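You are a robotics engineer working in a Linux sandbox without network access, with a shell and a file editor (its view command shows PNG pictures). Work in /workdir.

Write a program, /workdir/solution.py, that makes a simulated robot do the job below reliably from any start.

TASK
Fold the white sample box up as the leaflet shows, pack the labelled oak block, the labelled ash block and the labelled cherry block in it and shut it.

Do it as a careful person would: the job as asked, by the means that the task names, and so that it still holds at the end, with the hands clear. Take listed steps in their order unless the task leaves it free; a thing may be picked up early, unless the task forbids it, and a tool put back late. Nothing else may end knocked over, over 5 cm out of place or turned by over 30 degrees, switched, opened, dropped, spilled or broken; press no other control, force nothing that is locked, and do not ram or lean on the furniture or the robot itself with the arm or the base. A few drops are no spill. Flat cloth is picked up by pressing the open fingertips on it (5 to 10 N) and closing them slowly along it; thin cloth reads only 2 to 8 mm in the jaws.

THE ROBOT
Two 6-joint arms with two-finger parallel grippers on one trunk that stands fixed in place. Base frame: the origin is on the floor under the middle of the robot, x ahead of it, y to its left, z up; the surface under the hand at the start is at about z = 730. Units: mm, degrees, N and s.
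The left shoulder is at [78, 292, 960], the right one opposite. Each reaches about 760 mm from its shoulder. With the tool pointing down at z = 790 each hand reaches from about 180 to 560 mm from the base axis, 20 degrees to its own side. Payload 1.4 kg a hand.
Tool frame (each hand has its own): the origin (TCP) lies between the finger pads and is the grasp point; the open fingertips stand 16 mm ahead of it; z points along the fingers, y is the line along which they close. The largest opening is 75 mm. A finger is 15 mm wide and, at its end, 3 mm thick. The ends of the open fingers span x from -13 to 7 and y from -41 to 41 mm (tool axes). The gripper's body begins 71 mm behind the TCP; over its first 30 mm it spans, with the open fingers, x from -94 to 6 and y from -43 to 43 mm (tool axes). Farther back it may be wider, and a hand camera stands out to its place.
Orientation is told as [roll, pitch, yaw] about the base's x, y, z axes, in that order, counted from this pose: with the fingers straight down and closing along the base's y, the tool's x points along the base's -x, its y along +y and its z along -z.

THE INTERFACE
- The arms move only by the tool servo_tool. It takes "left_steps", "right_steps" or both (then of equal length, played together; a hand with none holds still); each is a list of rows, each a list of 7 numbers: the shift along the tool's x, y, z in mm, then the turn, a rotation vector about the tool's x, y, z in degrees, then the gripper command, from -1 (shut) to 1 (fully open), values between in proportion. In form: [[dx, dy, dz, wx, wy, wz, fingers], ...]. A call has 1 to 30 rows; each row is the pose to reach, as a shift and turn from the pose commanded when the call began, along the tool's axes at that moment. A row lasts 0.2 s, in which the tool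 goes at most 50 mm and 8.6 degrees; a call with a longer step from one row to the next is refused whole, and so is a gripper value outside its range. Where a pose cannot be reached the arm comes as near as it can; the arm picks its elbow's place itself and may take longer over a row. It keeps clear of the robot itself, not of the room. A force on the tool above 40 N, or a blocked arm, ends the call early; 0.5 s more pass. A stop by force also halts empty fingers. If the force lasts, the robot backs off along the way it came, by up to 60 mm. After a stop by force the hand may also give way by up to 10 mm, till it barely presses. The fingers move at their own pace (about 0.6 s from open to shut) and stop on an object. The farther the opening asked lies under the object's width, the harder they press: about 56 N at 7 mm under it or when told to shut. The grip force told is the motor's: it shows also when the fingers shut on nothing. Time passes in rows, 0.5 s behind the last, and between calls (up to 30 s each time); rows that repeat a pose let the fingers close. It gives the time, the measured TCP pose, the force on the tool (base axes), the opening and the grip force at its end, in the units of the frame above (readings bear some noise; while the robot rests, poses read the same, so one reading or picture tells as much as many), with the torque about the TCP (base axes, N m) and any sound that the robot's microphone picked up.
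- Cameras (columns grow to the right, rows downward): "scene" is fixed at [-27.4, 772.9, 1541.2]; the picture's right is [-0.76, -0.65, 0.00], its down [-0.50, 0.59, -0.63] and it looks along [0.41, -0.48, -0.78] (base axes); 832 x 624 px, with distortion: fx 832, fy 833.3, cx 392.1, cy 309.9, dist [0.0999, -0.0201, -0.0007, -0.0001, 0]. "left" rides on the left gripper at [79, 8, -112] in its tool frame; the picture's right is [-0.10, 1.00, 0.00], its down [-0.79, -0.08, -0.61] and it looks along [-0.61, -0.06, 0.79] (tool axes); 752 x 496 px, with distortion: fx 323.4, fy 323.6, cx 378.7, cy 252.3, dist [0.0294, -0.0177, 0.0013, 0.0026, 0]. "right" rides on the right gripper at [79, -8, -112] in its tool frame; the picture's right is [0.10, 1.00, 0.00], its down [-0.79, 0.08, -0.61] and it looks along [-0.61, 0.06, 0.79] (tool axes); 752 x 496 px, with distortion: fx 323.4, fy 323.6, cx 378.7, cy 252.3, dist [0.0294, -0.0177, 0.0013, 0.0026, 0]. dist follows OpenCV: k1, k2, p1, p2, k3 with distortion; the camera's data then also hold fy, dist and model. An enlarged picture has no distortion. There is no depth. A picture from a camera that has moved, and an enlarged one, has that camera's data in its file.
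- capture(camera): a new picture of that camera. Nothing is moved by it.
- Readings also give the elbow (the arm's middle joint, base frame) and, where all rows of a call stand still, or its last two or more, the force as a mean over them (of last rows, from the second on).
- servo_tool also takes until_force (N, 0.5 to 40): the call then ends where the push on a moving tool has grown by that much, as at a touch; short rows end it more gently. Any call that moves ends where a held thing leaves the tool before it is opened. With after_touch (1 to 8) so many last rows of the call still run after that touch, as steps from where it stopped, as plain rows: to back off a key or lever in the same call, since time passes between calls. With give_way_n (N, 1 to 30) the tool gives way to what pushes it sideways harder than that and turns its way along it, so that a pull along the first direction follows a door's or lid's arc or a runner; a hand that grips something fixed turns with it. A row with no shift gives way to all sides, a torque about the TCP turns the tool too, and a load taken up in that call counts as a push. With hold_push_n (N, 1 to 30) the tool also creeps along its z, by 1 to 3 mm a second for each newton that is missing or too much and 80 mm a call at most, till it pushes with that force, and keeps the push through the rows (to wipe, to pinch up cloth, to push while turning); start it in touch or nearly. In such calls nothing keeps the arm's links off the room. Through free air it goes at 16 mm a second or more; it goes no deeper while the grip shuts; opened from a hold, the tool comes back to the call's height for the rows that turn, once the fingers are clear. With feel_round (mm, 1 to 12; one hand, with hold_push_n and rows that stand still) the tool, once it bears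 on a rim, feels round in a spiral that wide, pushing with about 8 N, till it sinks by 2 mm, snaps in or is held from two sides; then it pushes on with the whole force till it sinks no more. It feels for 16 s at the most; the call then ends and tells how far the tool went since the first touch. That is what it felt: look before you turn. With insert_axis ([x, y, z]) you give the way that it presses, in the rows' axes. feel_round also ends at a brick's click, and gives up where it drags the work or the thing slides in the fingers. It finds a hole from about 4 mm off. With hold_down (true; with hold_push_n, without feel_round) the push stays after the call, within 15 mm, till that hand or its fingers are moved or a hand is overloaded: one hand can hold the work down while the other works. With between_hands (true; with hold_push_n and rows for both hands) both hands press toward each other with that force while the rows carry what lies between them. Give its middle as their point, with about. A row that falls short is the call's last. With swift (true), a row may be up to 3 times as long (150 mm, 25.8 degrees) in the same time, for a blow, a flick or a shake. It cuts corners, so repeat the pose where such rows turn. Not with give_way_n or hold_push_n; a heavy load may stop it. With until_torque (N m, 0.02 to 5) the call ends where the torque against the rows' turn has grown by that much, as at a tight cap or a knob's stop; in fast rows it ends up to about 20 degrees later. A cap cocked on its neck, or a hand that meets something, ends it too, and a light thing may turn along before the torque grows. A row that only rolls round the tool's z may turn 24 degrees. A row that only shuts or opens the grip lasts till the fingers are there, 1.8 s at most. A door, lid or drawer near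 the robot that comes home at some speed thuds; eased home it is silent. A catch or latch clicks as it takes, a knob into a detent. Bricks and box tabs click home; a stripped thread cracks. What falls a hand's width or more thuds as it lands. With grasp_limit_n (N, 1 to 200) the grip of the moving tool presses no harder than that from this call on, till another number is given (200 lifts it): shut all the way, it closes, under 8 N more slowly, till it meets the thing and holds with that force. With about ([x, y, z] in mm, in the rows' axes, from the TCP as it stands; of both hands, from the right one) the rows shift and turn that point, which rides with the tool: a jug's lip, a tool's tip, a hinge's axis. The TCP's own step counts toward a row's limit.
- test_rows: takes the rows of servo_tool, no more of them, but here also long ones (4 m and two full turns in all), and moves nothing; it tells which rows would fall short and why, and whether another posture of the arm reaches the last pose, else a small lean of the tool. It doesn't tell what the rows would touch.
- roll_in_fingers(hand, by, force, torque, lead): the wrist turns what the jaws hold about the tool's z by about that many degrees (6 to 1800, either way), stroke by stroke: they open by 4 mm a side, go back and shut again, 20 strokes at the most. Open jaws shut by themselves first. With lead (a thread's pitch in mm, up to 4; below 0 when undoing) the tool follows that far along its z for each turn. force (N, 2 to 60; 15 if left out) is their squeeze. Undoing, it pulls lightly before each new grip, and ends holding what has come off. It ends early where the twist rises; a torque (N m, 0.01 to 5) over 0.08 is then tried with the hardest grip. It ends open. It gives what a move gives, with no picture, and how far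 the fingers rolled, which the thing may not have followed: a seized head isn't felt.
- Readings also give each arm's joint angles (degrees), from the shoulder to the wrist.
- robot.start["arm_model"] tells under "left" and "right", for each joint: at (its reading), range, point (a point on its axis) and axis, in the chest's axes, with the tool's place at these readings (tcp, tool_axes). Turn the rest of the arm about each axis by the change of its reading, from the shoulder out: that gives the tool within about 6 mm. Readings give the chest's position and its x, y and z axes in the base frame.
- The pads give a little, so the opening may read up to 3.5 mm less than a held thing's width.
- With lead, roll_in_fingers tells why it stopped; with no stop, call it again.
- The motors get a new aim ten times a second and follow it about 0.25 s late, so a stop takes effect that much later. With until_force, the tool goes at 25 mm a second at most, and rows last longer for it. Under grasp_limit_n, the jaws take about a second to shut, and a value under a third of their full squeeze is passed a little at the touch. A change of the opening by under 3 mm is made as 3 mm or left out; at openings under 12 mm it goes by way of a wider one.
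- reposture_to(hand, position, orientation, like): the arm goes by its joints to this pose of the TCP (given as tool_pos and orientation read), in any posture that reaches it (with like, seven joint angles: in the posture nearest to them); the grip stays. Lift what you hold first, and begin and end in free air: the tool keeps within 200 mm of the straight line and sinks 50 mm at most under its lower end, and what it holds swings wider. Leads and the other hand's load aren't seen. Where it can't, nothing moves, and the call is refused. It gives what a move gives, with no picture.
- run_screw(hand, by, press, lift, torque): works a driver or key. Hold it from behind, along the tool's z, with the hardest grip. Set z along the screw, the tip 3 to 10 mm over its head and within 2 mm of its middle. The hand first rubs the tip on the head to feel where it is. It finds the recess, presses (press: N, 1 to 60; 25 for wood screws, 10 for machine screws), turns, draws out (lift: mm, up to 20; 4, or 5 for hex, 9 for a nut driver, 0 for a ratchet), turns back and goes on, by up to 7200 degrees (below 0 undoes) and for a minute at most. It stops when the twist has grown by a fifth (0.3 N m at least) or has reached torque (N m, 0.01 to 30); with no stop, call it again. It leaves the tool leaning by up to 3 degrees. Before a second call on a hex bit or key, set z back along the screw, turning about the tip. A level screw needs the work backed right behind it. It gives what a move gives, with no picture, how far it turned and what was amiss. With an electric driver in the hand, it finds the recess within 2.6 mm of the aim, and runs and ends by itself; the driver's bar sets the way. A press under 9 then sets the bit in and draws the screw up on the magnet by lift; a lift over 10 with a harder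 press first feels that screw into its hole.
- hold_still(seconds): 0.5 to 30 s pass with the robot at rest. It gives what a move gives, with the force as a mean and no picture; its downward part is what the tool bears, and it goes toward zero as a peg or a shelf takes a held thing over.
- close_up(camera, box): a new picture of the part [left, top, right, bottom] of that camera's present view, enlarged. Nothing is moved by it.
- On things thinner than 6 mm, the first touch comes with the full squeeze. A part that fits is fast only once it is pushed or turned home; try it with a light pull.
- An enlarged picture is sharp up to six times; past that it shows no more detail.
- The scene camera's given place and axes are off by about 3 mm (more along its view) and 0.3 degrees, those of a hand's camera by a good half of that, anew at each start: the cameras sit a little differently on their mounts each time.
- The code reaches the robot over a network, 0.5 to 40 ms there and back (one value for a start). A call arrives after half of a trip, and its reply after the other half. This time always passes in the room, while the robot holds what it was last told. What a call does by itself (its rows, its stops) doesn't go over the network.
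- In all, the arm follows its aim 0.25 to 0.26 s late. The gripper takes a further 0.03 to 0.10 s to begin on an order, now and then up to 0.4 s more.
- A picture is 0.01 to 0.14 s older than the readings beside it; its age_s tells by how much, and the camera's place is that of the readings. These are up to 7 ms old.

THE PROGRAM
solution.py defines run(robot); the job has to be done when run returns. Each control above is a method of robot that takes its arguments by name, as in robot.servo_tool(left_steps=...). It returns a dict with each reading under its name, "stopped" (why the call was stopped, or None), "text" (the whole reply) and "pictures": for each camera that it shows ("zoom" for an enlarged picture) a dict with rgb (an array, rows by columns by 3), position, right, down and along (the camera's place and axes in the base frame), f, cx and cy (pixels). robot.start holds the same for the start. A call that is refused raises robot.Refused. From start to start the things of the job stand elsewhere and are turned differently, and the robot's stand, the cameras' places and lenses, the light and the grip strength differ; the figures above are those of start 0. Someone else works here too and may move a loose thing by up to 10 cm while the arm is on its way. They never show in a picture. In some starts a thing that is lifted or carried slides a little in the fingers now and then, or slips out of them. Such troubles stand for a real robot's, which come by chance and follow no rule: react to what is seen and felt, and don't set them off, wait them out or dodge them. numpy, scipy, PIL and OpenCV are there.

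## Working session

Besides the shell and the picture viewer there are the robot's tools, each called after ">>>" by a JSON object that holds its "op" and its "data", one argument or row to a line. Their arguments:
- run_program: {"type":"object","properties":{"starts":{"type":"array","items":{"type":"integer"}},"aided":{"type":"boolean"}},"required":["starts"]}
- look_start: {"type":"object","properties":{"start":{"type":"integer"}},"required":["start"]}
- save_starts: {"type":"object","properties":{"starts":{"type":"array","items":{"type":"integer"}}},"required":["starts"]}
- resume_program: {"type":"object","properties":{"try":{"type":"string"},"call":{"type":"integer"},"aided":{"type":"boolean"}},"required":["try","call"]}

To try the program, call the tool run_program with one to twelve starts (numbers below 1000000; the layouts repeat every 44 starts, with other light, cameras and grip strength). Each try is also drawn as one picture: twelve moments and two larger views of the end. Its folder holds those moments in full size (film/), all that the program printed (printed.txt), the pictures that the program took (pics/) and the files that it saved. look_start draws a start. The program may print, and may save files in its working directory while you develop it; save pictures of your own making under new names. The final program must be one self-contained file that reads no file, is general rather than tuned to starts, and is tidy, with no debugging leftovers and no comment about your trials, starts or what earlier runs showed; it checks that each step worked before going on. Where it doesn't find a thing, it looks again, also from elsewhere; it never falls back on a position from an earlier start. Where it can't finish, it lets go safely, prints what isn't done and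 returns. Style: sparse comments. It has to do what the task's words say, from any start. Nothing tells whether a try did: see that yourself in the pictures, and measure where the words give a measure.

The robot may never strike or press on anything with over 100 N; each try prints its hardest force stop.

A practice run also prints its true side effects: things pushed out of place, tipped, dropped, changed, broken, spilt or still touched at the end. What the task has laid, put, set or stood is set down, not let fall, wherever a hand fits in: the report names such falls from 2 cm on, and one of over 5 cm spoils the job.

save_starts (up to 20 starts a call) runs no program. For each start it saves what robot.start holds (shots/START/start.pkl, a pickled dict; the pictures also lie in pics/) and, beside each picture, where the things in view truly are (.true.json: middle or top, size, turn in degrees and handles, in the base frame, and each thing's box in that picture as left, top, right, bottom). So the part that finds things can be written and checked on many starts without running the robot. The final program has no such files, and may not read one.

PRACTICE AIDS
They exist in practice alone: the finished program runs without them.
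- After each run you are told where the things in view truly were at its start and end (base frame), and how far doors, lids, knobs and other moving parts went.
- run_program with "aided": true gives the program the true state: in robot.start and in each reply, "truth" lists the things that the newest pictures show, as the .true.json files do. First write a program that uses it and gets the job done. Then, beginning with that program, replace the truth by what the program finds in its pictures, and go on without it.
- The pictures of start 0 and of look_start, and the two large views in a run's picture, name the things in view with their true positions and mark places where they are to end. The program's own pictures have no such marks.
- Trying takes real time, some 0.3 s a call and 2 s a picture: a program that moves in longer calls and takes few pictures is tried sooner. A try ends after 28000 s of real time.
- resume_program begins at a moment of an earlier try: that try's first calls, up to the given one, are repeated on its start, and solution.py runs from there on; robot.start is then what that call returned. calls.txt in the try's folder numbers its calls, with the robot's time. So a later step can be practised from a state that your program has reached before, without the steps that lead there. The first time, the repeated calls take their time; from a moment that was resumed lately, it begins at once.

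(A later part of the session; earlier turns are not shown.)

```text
truly, at the end (base frame, mm): white sample box middle [391.0, 137.0, 732.0], turned 39.0 degrees; labelled oak block middle [569.0, -93.0, 751.0], turned 104.0 degrees; white sample box inside top [390.0, 138.0, 733.0], turned 39.0 degrees; labelled ash block middle [491.0, -113.0, 751.0], turned 104.0 degrees; labelled cherry block middle [414.0, -132.0, 751.0], turned 104.0 degrees; white sample box right lid wing middle [340.0, 377.0, 732.0], turned to 0.3 degrees (shut 90.0, open 0.0); white sample box right back ear middle [392.0, 251.0, 758.0], turned to 78.8 degrees (shut 90.0, open 0.0); white sample box lid middle [256.0, 305.0, 731.0], turned to -0.0 degrees (shut 90.0, open 0.0); white sample box lid flap middle [192.0, 384.0, 732.0], turned to 0.1 degrees (shut 90.0, open 0.0); white sample box back wall middle [322.0, 223.0, 732.0], turned to -0.0 degrees (shut 90.0, open 0.0); white sample box left back ear middle [283.0, 155.0, 759.0], turned to 93.1 degrees (shut 90.0, open 0.0); white sample box right side middle [468.0, 199.0, 756.0], turned to 83.8 degrees (shut 90.0, open 0.0); white sample box left lid wing middle [167.0, 238.0, 732.0], turned to 0.6 degrees (shut 90.0, open 0.0); white sample box left side middle [313.0, 74.0, 755.0], turned to 82.3 degrees (shut 90.0, open 0.0); white sample box right front ear middle [500.0, 114.0, 759.0], turned to 84.5 degrees (shut 90.0, open 0.0); white sample box inner wall middle [454.0, 59.0, 781.0], turned to 76.7 degrees (shut 90.0, open 0.0)
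truly, parts that move: white sample box left side turns from 90 (shut) to 0 (open) degrees: 0 at the start, 0 to 140.5 on the way, 82.3 at the end; white sample box left front ear turns from 90 (shut) to 0 (open) degrees: -0 at the start, -13.6 to 159.5 on the way, 87.8 at the end; white sample box left back ear turns from 90 (shut) to 0 (open) degrees: 0 at the start, -9.4 to 164.2 on the way, 93.1 at the end; white sample box front wall turns from 90 (shut) to 0 (open) degrees: -0 at the start, -2.5 to 91.6 on the way, 45.2 at the end; white sample box wall top turns from 90 (shut) to 0 (open) degrees: -0 at the start, -5.8 to 63.9 on the way, 35.5 at the end; white sample box back wall turns from 90 (shut) to 0 (open) degrees: -0 at the start, -1.5 to 5.7 on the way, -0 at the end; white sample box inner wall turns from 90 (shut) to 0 (open) degrees: 0 at the start, -2.9 to 127.7 on the way, 76.7 at the end; white sample box left lid wing turns from 90 (shut) to 0 (open) degrees: 0 at the start, 0 to 0.6 on the way, 0.6 at the end
Not done: locking the front wall, folding the lid's flaps, packing the blocks, shutting the lid (the tabs stay out of their slots).

start 16: the program ran to its end; ended at 1946 s after 1056 calls; force stops 1, the hardest at 40 N; side effects: none; picture: runs/085_start16/film.png
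truly, at the start (base frame, mm): white sample box middle [502.0, 134.0, 731.0], turned 4.0 degrees; labelled oak block middle [493.0, -286.0, 751.0], turned -83.0 degrees; white sample box inside top [502.0, 135.0, 733.0], turned 4.0 degrees; labelled ash block middle [572.0, -276.0, 751.0], turned -83.0 degrees; labelled cherry block middle [652.0, -266.0, 751.0], turned -83.0 degrees; white sample box left side middle [381.0, 125.0, 731.0], turned to 0.0 degrees (shut 90.0, open 0.0); white sample box left front ear middle [390.0, 13.0, 731.0], turned to -0.0 degrees (shut 90.0, open 0.0); white sample box left back ear middle [374.0, 235.0, 731.0], turned to 0.0 degrees (shut 90.0, open 0.0); white sample box front wall middle [510.0, 23.0, 731.0], turned to -0.0 degrees (shut 90.0, open 0.0); white sample box wall top middle [512.0, -4.0, 731.0], turned to -0.0 degrees (shut 90.0, open 0.0); white sample box back wall middle [494.0, 244.0, 731.0], turned to -0.0 degrees (shut 90.0, open 0.0); white sample box inner wall middle [514.0, -31.0, 731.0], turned to -0.0 degrees (shut 90.0, open 0.0); white sample box left lid wing middle [376.0, 344.0, 731.0], turned to 0.0 degrees (shut 90.0, open 0.0); white sample box lid middle [486.0, 349.0, 731.0], turned to 0.0 degrees (shut 90.0, open 0.0); white sample box right side middle [622.0, 142.0, 731.0], turned to 0.0 degrees (shut 90.0, open 0.0); white sample box right front ear middle [630.0, 30.0, 731.0], turned to -0.0 degrees (shut 90.0, open 0.0)
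truly, at the end (base frame, mm): white sample box middle [488.0, -19.0, 732.0], turned -28.0 degrees; labelled oak block middle [493.0, -286.0, 751.0], turned -83.0 degrees; white sample box inside top [489.0, -17.0, 733.0], turned -28.0 degrees; labelled ash block middle [572.0, -276.0, 751.0], turned -83.0 degrees; labelled cherry block middle [652.0, -266.0, 751.0], turned -83.0 degrees; white sample box left lid wing middle [494.0, 227.0, 732.0], turned to 0.4 degrees (shut 90.0, open 0.0); white sample box wall top middle [433.0, -121.0, 773.0], turned to 30.2 degrees (shut 90.0, open 0.0); white sample box inner wall middle [443.0, -102.0, 785.0], turned to 74.7 degrees (shut 90.0, open 0.0); order board middle [572.0, -276.0, 736.0], turned -83.0 degrees; white sample box front wall middle [440.0, -108.0, 751.0], turned to 52.3 degrees (shut 90.0, open 0.0); white sample box right front ear middle [510.0, -126.0, 759.0], turned to 88.4 degrees (shut 90.0, open 0.0); white sample box left back ear middle [463.0, 88.0, 759.0], turned to 92.8 degrees (shut 90.0, open 0.0); white sample box left front ear middle [386.0, -59.0, 759.0], turned to 88.3 degrees (shut 90.0, open 0.0)
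truly, parts that move: white sample box left side turns from 90 (shut) to 0 (open) degrees: 0 at the start, 0 to 140.8 on the way, 82.5 at the end; white sample box left front ear turns from 90 (shut) to 0 (open) degrees: -0 at the start, -10 to 156.2 on the way, 88.3 at the end; white sample box left back ear turns from 90 (shut) to 0 (open) degrees: 0 at the start, -10.2 to 165.2 on the way, 92.8 at the end; white sample box front wall turns from 90 (shut) to 0 (open) degrees: -0 at the start, -2.3 to 91.3 on the way, 52.3 at the end; white sample box wall top turns from 90 (shut) to 0 (open) degrees: -0 at the start, -8.1 to 71.6 on the way, 30.2 at the end; white sample box back wall turns from 90 (shut) to 0 (open) degrees: -0 at the start, -2.2 to 3.2 on the way, 0 at the end; white sample box inner wall turns from 90 (shut) to 0 (open) degrees: -0 at the start, -0 to 126.2 on the way, 74.7 at the end; white sample box left lid wing turns from 90 (shut) to 0 (open) degrees: 0 at the start, 0 to 0.5 on the way, 0.4 at the end
Not done: locking the front wall, folding the lid's flaps, packing the blocks, shutting the lid (the tabs stay out of their slots).

start 19: the program ran to its end; ended at 3639 s after 1980 calls; force stops 0; side effects: none; picture: runs/085_start19/film.png
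truly, at the start (base frame, mm): white sample box middle [326.0, 117.0, 731.0], turned 36.0 degrees; labelled oak block middle [386.0, -337.0, 751.0], turned -17.0 degrees; white sample box inside top [325.0, 118.0, 733.0], turned 36.0 degrees; labelled ash block middle [409.0, -261.0, 751.0], turned -17.0 degrees; labelled cherry block middle [433.0, -184.0, 751.0], turned -17.0 degrees; white sample box front wall middle [391.0, 27.0, 731.0], turned to -0.0 degrees (shut 90.0, open 0.0); white sample box wall top middle [407.0, 5.0, 731.0], turned to -0.0 degrees (shut 90.0, open 0.0); white sample box left side middle [228.0, 46.0, 731.0], turned to 0.0 degrees (shut 90.0, open 0.0); white sample box left front ear middle [294.0, -45.0, 731.0], turned to -0.0 degrees (shut 90.0, open 0.0); white sample box inner wall middle [423.0, -17.0, 731.0], turned to -0.0 degrees (shut 90.0, open 0.0); white sample box right side middle [424.0, 188.0, 731.0], turned to 0.0 degrees (shut 90.0, open 0.0); white sample box back wall middle [261.0, 207.0, 731.0], turned to -0.0 degrees (shut 90.0, open 0.0); white sample box right front ear middle [489.0, 97.0, 731.0], turned to -0.0 degrees (shut 90.0, open 0.0); white sample box left back ear middle [164.0, 135.0, 731.0], turned to 0.0 degrees (shut 90.0, open 0.0); white sample box right back ear middle [359.0, 277.0, 731.0], turned to 0.0 degrees (shut 90.0, open 0.0); order board middle [409.0, -261.0, 736.0], turned -17.0 degrees
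truly, at the end (base frame, mm): white sample box middle [455.0, 43.0, 731.0], turned 10.0 degrees; labelled ash block middle [400.0, 40.0, 742.0], turned 98.0 degrees; order board middle [409.0, -261.0, 736.0], turned -17.0 degrees; white sample box left back ear middle [371.0, 113.0, 756.0], turned to 89.3 degrees (shut 90.0, open 0.0); white sample box back wall middle [439.0, 130.0, 756.0], turned to 86.7 degrees (shut 90.0, open 0.0); white sample box right back ear middle [509.0, 138.0, 756.0], turned to 89.3 degrees (shut 90.0, open 0.0); white sample box lid middle [453.0, 53.0, 800.0], turned to 78.9 degrees (shut 90.0, open 0.0); white sample box left lid wing middle [363.0, 29.0, 783.0], turned to 87.5 degrees (shut 90.0, open 0.0); white sample box left front ear middle [403.0, -51.0, 756.0], turned to 89.6 degrees (shut 90.0, open 0.0); white sample box lid flap middle [468.0, -30.0, 801.0], turned to 86.1 degrees (shut 90.0, open 0.0); white sample box wall top middle [470.0, -39.0, 780.0], turned to 79.6 degrees (shut 90.0, open 0.0); box leaflet middle [672.0, 199.0, 863.0], turned -86.0 degrees; white sample box left side middle [360.0, 26.0, 756.0], turned to 89.5 degrees (shut 90.0, open 0.0); white sample box front wall middle [470.0, -42.0, 756.0], turned to 89.5 degrees (shut 90.0, open 0.0); white sample box inner wall middle [469.0, -35.0, 757.0], turned to 99.4 degrees (shut 90.0, open 0.0)
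truly, parts that move: white sample box front wall turns from 90 (shut) to 0 (open) degrees: -0 at the start, -8.8 to 91.3 on the way, 89.5 at the end; white sample box wall top turns from 90 (shut) to 0 (open) degrees: -0 at the start, -7.1 to 80.7 on the way, 79.6 at the end; white sample box left side turns from 90 (shut) to 0 (open) degrees: 0 at the start, 0 to 141 on the way, 89.5 at the end; white sample box left front ear turns from 90 (shut) to 0 (open) degrees: -0 at the start, -10.4 to 164.4 on the way, 89.6 at the end; white sample box inner wall turns from 90 (shut) to 0 (open) degrees: -0 at the start, -0 to 127.7 on the way, 99.4 at the end; white sample box right side turns from 90 (shut) to 0 (open) degrees: 0 at the start, 0 to 143.2 on the way, 88.6 at the end; white sample box back wall turns from 90 (shut) to 0 (open) degrees: -0 at the start, -1 to 90.6 on the way, 86.7 at the end; white sample box right front ear turns from 90 (shut) to 0 (open) degrees: -0 at the start, -14.9 to 153.9 on the way, 89.9 at the end
Not done: shutting the lid (the arms have no room at the box).

start 23: the program ran to its end; ended at 1905 s after 1083 calls; force stops 1, the hardest at 40 N; side effects: none; picture: runs/085_start23/film.png
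truly, at the start (base frame, mm): white sample box middle [525.0, 127.0, 731.0], turned 18.0 degrees; labelled oak block middle [407.0, -281.0, 751.0], turned -68.0 degrees; white sample box inside top [525.0, 129.0, 733.0], turned 18.0 degrees; labelled ash block middle [482.0, -251.0, 751.0], turned -68.0 degrees; labelled cherry block middle [556.0, -221.0, 751.0], turned -68.0 degrees; white sample box left side middle [411.0, 89.0, 731.0], turned to 0.0 degrees (shut 90.0, open 0.0); white sample box left back ear middle [376.0, 194.0, 731.0], turned to 0.0 degrees (shut 90.0, open 0.0); order board middle [482.0, -251.0, 736.0], turned -68.0 degrees; white sample box left front ear middle [446.0, -18.0, 731.0], turned to -0.0 degrees (shut 90.0, open 0.0); white sample box left lid wing middle [351.0, 300.0, 731.0], turned to 0.0 degrees (shut 90.0, open 0.0); white sample box back wall middle [490.0, 232.0, 731.0], turned to -0.0 degrees (shut 90.0, open 0.0); white sample box front wall middle [560.0, 22.0, 731.0], turned to -0.0 degrees (shut 90.0, open 0.0); white sample box wall top middle [569.0, -4.0, 731.0], turned to -0.0 degrees (shut 90.0, open 0.0); white sample box lid middle [457.0, 332.0, 731.0], turned to 0.0 degrees (shut 90.0, open 0.0); white sample box inner wall middle [577.0, -30.0, 731.0], turned to -0.0 degrees (shut 90.0, open 0.0); white sample box right side middle [640.0, 165.0, 731.0], turned to 0.0 degrees (shut 90.0, open 0.0)
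truly, at the end (base frame, mm): white sample box middle [453.0, 17.0, 732.0], turned -18.0 degrees; labelled oak block middle [407.0, -281.0, 751.0], turned -68.0 degrees; white sample box inside top [454.0, 18.0, 733.0], turned -18.0 degrees; labelled ash block middle [482.0, -251.0, 751.0], turned -68.0 degrees; labelled cherry block middle [556.0, -221.0, 751.0], turned -68.0 degrees; white sample box left lid wing middle [415.0, 259.0, 732.0], turned to 0.1 degrees (shut 90.0, open 0.0); order board middle [482.0, -251.0, 736.0], turned -68.0 degrees; white sample box lid flap middle [551.0, 318.0, 732.0], turned to 0.1 degrees (shut 90.0, open 0.0); white sample box left back ear middle [409.0, 116.0, 759.0], turned to 94.7 degrees (shut 90.0, open 0.0); white sample box lid middle [520.0, 222.0, 731.0], turned to -0.0 degrees (shut 90.0, open 0.0); white sample box wall top middle [417.0, -94.0, 773.0], turned to 37.9 degrees (shut 90.0, open 0.0); white sample box inner wall middle [424.0, -72.0, 782.0], turned to 74.9 degrees (shut 90.0, open 0.0); white sample box front wall middle [422.0, -80.0, 751.0], turned to 52.4 degrees (shut 90.0, open 0.0); white sample box back wall middle [487.0, 122.0, 731.0], turned to -0.0 degrees (shut 90.0, open 0.0); white sample box right front ear middle [494.0, -85.0, 759.0], turned to 87.9 degrees (shut 90.0, open 0.0); white sample box left side middle [358.0, 47.0, 755.0], turned to 82.8 degrees (shut 90.0, open 0.0)
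truly, parts that move: white sample box left side turns from 90 (shut) to 0 (open) degrees: 0 at the start, 0 to 141.3 on the way, 82.8 at the end; white sample box left back ear turns from 90 (shut) to 0 (open) degrees: 0 at the start, -11.2 to 163.8 on the way, 94.7 at the end; white sample box left front ear turns from 90 (shut) to 0 (open) degrees: -0 at the start, -11 to 164.4 on the way, 88.2 at the end; white sample box left lid wing turns from 90 (shut) to 0 (open) degrees: 0 at the start, 0 to 0.1 on the way, 0.1 at the end; white sample box back wall turns from 90 (shut) to 0 (open) degrees: -0 at the start, -1.3 to 1.6 on the way, -0 at the end; white sample box front wall turns from 90 (shut) to 0 (open) degrees: -0 at the start, -7 to 91.2 on the way, 52.4 at the end; white sample box wall top turns from 90 (shut) to 0 (open) degrees: -0 at the start, -5.8 to 69.2 on the way, 37.9 at the end; white sample box lid turns from 90 (shut) to 0 (open) degrees: 0 at the start, -0.7 to 1 on the way, -0 at the end
Not done: locking the front wall, folding the lid's flaps, packing the blocks, shutting the lid (the tabs stay out of their slots).

start 30: the program ran to its end; ended at 1806 s after 989 calls; force stops 0; side effects: none; picture: runs/085_start30/film.png
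truly, at the start (base frame, mm): white sample box middle [281.0, 143.0, 731.0], turned 33.0 degrees; labelled oak block middle [330.0, -181.0, 751.0], turned -73.0 degrees; white sample box inside top [280.0, 145.0, 733.0], turned 33.0 degrees; labelled ash block middle [406.0, -158.0, 751.0], turned -73.0 degrees; labelled cherry block middle [483.0, -134.0, 751.0], turned -73.0 degrees; order board middle [406.0, -158.0, 736.0], turned -73.0 degrees; white sample box inner wall middle [371.0, 5.0, 731.0], turned to -0.0 degrees (shut 90.0, open 0.0); white sample box left side middle [179.0, 78.0, 731.0], turned to 0.0 degrees (shut 90.0, open 0.0); white sample box front wall middle [341.0, 51.0, 731.0], turned to -0.0 degrees (shut 90.0, open 0.0); white sample box wall top middle [356.0, 28.0, 731.0], turned to -0.0 degrees (shut 90.0, open 0.0); white sample box left front ear middle [241.0, -16.0, 731.0], turned to -0.0 degrees (shut 90.0, open 0.0); white sample box back wall middle [220.0, 236.0, 731.0], turned to -0.0 degrees (shut 90.0, open 0.0); white sample box right side middle [382.0, 209.0, 731.0], turned to 0.0 degrees (shut 90.0, open 0.0); white sample box right front ear middle [443.0, 115.0, 731.0], turned to -0.0 degrees (shut 90.0, open 0.0); white sample box right back ear middle [322.0, 302.0, 731.0], turned to 0.0 degrees (shut 90.0, open 0.0); white sample box lid middle [163.0, 325.0, 731.0], turned to -0.0 degrees (shut 90.0, open 0.0)
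truly, at the end (base frame, mm): white sample box middle [390.0, 130.0, 732.0], turned 35.0 degrees; labelled oak block middle [330.0, -181.0, 751.0], turned -73.0 degrees; white sample box inside top [389.0, 132.0, 733.0], turned 35.0 degrees; labelled ash block middle [407.0, -158.0, 751.0], turned -73.0 degrees; labelled cherry block middle [483.0, -135.0, 751.0], turned -73.0 degrees; white sample box right lid wing middle [355.0, 373.0, 732.0], turned to 0.3 degrees (shut 90.0, open 0.0); white sample box right back ear middle [399.0, 246.0, 759.0], turned to 76.8 degrees (shut 90.0, open 0.0); white sample box lid middle [266.0, 307.0, 731.0], turned to 0.0 degrees (shut 90.0, open 0.0); white sample box lid flap middle [208.0, 390.0, 732.0], turned to 0.1 degrees (shut 90.0, open 0.0); white sample box back wall middle [326.0, 221.0, 731.0], turned to -0.0 degrees (shut 90.0, open 0.0); white sample box left back ear middle [283.0, 155.0, 759.0], turned to 93.9 degrees (shut 90.0, open 0.0); white sample box left lid wing middle [173.0, 247.0, 732.0], turned to 0.8 degrees (shut 90.0, open 0.0); white sample box right side middle [472.0, 188.0, 755.0], turned to 80.7 degrees (shut 90.0, open 0.0); order board middle [407.0, -158.0, 736.0], turned -73.0 degrees; white sample box left side middle [308.0, 73.0, 755.0], turned to 81.6 degrees (shut 90.0, open 0.0); white sample box right front ear middle [499.0, 100.0, 760.0], turned to 80.6 degrees (shut 90.0, open 0.0)
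truly, parts that move: white sample box inner wall turns from 90 (shut) to 0 (open) degrees: -0 at the start, -0.1 to 130 on the way, 74.9 at the end; white sample box left side turns from 90 (shut) to 0 (open) degrees: 0 at the start, 0 to 140.7 on the way, 81.6 at the end; white sample box front wall turns from 90 (shut) to 0 (open) degrees: -0 at the start, -2 to 92.9 on the way, 29.5 at the end; white sample box wall top turns from 90 (shut) to 0 (open) degrees: -0 at the start, -5.2 to 72.3 on the way, 25.7 at the end; white sample box left front ear turns from 90 (shut) to 0 (open) degrees: -0 at the start, -9.7 to 161.9 on the way, 94.1 at the end; white sample box back wall turns from 90 (shut) to 0 (open) degrees: -0 at the start, -1.2 to 5.1 on the way, -0 at the end; white sample box right side turns from 90 (shut) to 0 (open) degrees: 0 at the start, 0 to 142.2 on the way, 80.7 at the end; white sample box right front ear turns from 90 (shut) to 0 (open) degrees: -0 at the start, -13 to 138.9 on the way, 80.6 at the end
Not done: locking the front wall, folding the lid's flaps, packing the blocks, shutting the lid (the tabs stay out of their slots).

start 35: the program ran to its end; ended at 1937 s after 1087 calls; force stops 0; side effects: none; picture: runs/085_start35/film.png
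truly, at the start (base frame, mm): white sample box middle [278.0, 134.0, 731.0], turned 27.0 degrees; labelled oak block middle [216.0, -195.0, 751.0], turned -132.0 degrees; white sample box inside top [277.0, 136.0, 733.0], turned 27.0 degrees; labelled ash block middle [275.0, -248.0, 751.0], turned -132.0 degrees; labelled cherry block middle [335.0, -302.0, 751.0], turned -132.0 degrees; white sample box front wall middle [329.0, 36.0, 731.0], turned to -0.0 degrees (shut 90.0, open 0.0); white sample box wall top middle [341.0, 12.0, 731.0], turned to -0.0 degrees (shut 90.0, open 0.0); white sample box left front ear middle [223.0, -21.0, 731.0], turned to -0.0 degrees (shut 90.0, open 0.0); white sample box inner wall middle [354.0, -12.0, 731.0], turned to -0.0 degrees (shut 90.0, open 0.0); white sample box left side middle [171.0, 79.0, 731.0], turned to 0.0 degrees (shut 90.0, open 0.0); order board middle [275.0, -248.0, 736.0], turned -132.0 degrees; white sample box right front ear middle [437.0, 90.0, 731.0], turned to -0.0 degrees (shut 90.0, open 0.0); white sample box right side middle [385.0, 190.0, 731.0], turned to 0.0 degrees (shut 90.0, open 0.0); white sample box back wall middle [227.0, 233.0, 731.0], turned to -0.0 degrees (shut 90.0, open 0.0); white sample box right back ear middle [334.0, 288.0, 731.0], turned to 0.0 degrees (shut 90.0, open 0.0); white sample box lid middle [178.0, 326.0, 731.0], turned to -0.0 degrees (shut 90.0, open 0.0)
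truly, at the end (base frame, mm): white sample box middle [358.0, 57.0, 731.0], turned 29.0 degrees; labelled oak block middle [216.0, -195.0, 751.0], turned -132.0 degrees; white sample box inside top [358.0, 59.0, 733.0], turned 29.0 degrees; labelled ash block middle [275.0, -248.0, 751.0], turned -132.0 degrees; labelled cherry block middle [335.0, -302.0, 751.0], turned -132.0 degrees; white sample box right lid wing middle [349.0, 302.0, 735.0], turned to 12.0 degrees (shut 90.0, open 0.0); white sample box lid flap middle [206.0, 335.0, 732.0], turned to 0.1 degrees (shut 90.0, open 0.0); white sample box lid middle [254.0, 247.0, 731.0], turned to -0.0 degrees (shut 90.0, open 0.0); order board middle [275.0, -248.0, 736.0], turned -132.0 degrees; white sample box right back ear middle [379.0, 163.0, 755.0], turned to 91.6 degrees (shut 90.0, open 0.0); white sample box back wall middle [305.0, 154.0, 731.0], turned to 0.0 degrees (shut 90.0, open 0.0); white sample box left back ear middle [257.0, 95.0, 756.0], turned to 92.5 degrees (shut 90.0, open 0.0); white sample box right side middle [443.0, 103.0, 756.0], turned to 90.4 degrees (shut 90.0, open 0.0); box leaflet middle [668.0, 199.0, 863.0], turned -80.0 degrees; white sample box left front ear middle [339.0, -49.0, 756.0], turned to 89.6 degrees (shut 90.0, open 0.0)
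truly, parts that move: white sample box front wall turns from 90 (shut) to 0 (open) degrees: -0 at the start, -0.1 to 91.3 on the way, 89.5 at the end; white sample box wall top turns from 90 (shut) to 0 (open) degrees: -0 at the start, -1.7 to 79.9 on the way, 78.3 at the end; white sample box left front ear turns from 90 (shut) to 0 (open) degrees: -0 at the start, -9.7 to 164.5 on the way, 89.6 at the end; white sample box inner wall turns from 90 (shut) to 0 (open) degrees: -0 at the start, -0.1 to 121.8 on the way, 100.7 at the end; white sample box left side turns from 90 (shut) to 0 (open) degrees: 0 at the start, 0 to 140.7 on the way, 88.8 at the end; white sample box right front ear turns from 90 (shut) to 0 (open) degrees: -0 at the start, -13.6 to 158.5 on the way, 89.6 at the end; white sample box right side turns from 90 (shut) to 0 (open) degrees: 0 at the start, 0 to 142.5 on the way, 90.4 at the end; white sample box back wall turns from 90 (shut) to 0 (open) degrees: -0 at the start, -3.4 to 0.8 on the way, 0 at the end
Not done: folding the lid's flaps, packing the blocks, shutting the lid (a flap keeps springing back).

start 41: the program ran to its end; ended at 1877 s after 1022 calls; force stops 0; side effects: none; picture: runs/085_start41/film.png
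truly, at the start (base frame, mm): white sample box middle [458.0, 119.0, 731.0], turned 7.0 degrees; labelled oak block middle [520.0, -187.0, 751.0], turned -61.0 degrees; white sample box inside top [458.0, 121.0, 733.0], turned 7.0 degrees; labelled ash block middle [590.0, -148.0, 751.0], turned -61.0 degrees; labelled cherry block middle [660.0, -110.0, 751.0], turned -61.0 degrees; white sample box left side middle [338.0, 103.0, 731.0], turned to 0.0 degrees (shut 90.0, open 0.0); white sample box left back ear middle [324.0, 213.0, 731.0], turned to 0.0 degrees (shut 90.0, open 0.0); white sample box left front ear middle [353.0, -8.0, 731.0], turned to -0.0 degrees (shut 90.0, open 0.0); white sample box back wall middle [443.0, 229.0, 731.0], turned to -0.0 degrees (shut 90.0, open 0.0); white sample box front wall middle [472.0, 9.0, 731.0], turned to -0.0 degrees (shut 90.0, open 0.0); white sample box left lid wing middle [320.0, 322.0, 731.0], turned to 0.0 degrees (shut 90.0, open 0.0); white sample box wall top middle [476.0, -18.0, 731.0], turned to -0.0 degrees (shut 90.0, open 0.0); white sample box inner wall middle [479.0, -45.0, 731.0], turned to 0.0 degrees (shut 90.0, open 0.0); white sample box lid middle [430.0, 333.0, 731.0], turned to 0.0 degrees (shut 90.0, open 0.0); white sample box right side middle [577.0, 135.0, 731.0], turned to 0.0 degrees (shut 90.0, open 0.0); white sample box right back ear middle [563.0, 244.0, 731.0], turned to 0.0 degrees (shut 90.0, open 0.0)
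truly, at the end (base frame, mm): white sample box middle [390.0, 189.0, 732.0], turned 35.0 degrees; labelled oak block middle [520.0, -187.0, 751.0], turned -61.0 degrees; white sample box inside top [389.0, 190.0, 733.0], turned 35.0 degrees; labelled ash block middle [590.0, -148.0, 751.0], turned -61.0 degrees; labelled cherry block middle [660.0, -110.0, 751.0], turned -61.0 degrees; white sample box right back ear middle [402.0, 298.0, 759.0], turned to 90.9 degrees (shut 90.0, open 0.0); white sample box right lid wing middle [356.0, 432.0, 732.0], turned to 0.3 degrees (shut 90.0, open 0.0); white sample box lid middle [267.0, 367.0, 731.0], turned to 0.2 degrees (shut 90.0, open 0.0); white sample box back wall middle [327.0, 280.0, 732.0], turned to -0.2 degrees (shut 90.0, open 0.0); white sample box left back ear middle [283.0, 213.0, 759.0], turned to 95.2 degrees (shut 90.0, open 0.0); white sample box lid flap middle [209.0, 450.0, 732.0], turned to 0.1 degrees (shut 90.0, open 0.0); white sample box right side middle [472.0, 245.0, 756.0], turned to 82.6 degrees (shut 90.0, open 0.0); white sample box left lid wing middle [174.0, 306.0, 732.0], turned to 0.2 degrees (shut 90.0, open 0.0); white sample box left side middle [307.0, 132.0, 755.0], turned to 81.2 degrees (shut 90.0, open 0.0); white sample box right front ear middle [496.0, 159.0, 759.0], turned to 87.8 degrees (shut 90.0, open 0.0); white sample box left front ear middle [379.0, 79.0, 760.0], turned to 88.5 degrees (shut 90.0, open 0.0)
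truly, parts that move: white sample box left side turns from 90 (shut) to 0 (open) degrees: 0 at the start, 0 to 140.1 on the way, 81.2 at the end; white sample box left back ear turns from 90 (shut) to 0 (open) degrees: 0 at the start, -8.6 to 164.9 on the way, 95.2 at the end; white sample box left front ear turns from 90 (shut) to 0 (open) degrees: -0 at the start, -8.4 to 163.4 on the way, 88.5 at the end; white sample box back wall turns from 90 (shut) to 0 (open) degrees: -0 at the start, -1.5 to 0.7 on the way, -0.2 at the end; white sample box front wall turns from 90 (shut) to 0 (open) degrees: -0 at the start, -0.2 to 93.7 on the way, 14.7 at the end; white sample box left lid wing turns from 90 (shut) to 0 (open) degrees: 0 at the start, 0 to 0.2 on the way, 0.2 at the end; white sample box wall top turns from 90 (shut) to 0 (open) degrees: -0 at the start, -3.9 to 61.8 on the way, 34.5 at the end; white sample box inner wall turns from 90 (shut) to 0 (open) degrees: 0 at the start, 0 to 125.3 on the way, 73.3 at the end
Not done: locking the front wall, folding the lid's flaps, packing the blocks, shutting the lid (the tabs stay out of their slots).
```

```bash
cd /workdir; ls; ls runs | tail -30; wc -l src/*.py
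```

```text
__pycache__
cal0.pkl
exp
layouts.pkl
old
pics
runs
shots
solution.py
src
src_v1
src_v2
src_v3
src_v4
start0
tools
view
074_start1
074_start12
074_start17
075_start1
076_start0
076_start1
076_start12
076_start17
076_start2
076_start4
077_start2
078_start2
079_start2
080_start2
081_start2
082_start0
083_start0
084_start2
085_start14
085_start16
085_start19
085_start23
085_start3
085_start30
085_start35
085_start41
085_start5
085_start7
085_start8
085_start9
   195 src/cell.py
   356 src/core.py
    84 src/dbg.py
    94 src/dev0.py
    39 src/dev1.py
    91 src/find.py
   500 src/fold.py
   195 src/lid.py
    24 src/main.py
    80 src/model.py
   211 src/pack.py
   369 src/place.py
   187 src/plan.py
   327 src/see.py
  2752 total
```

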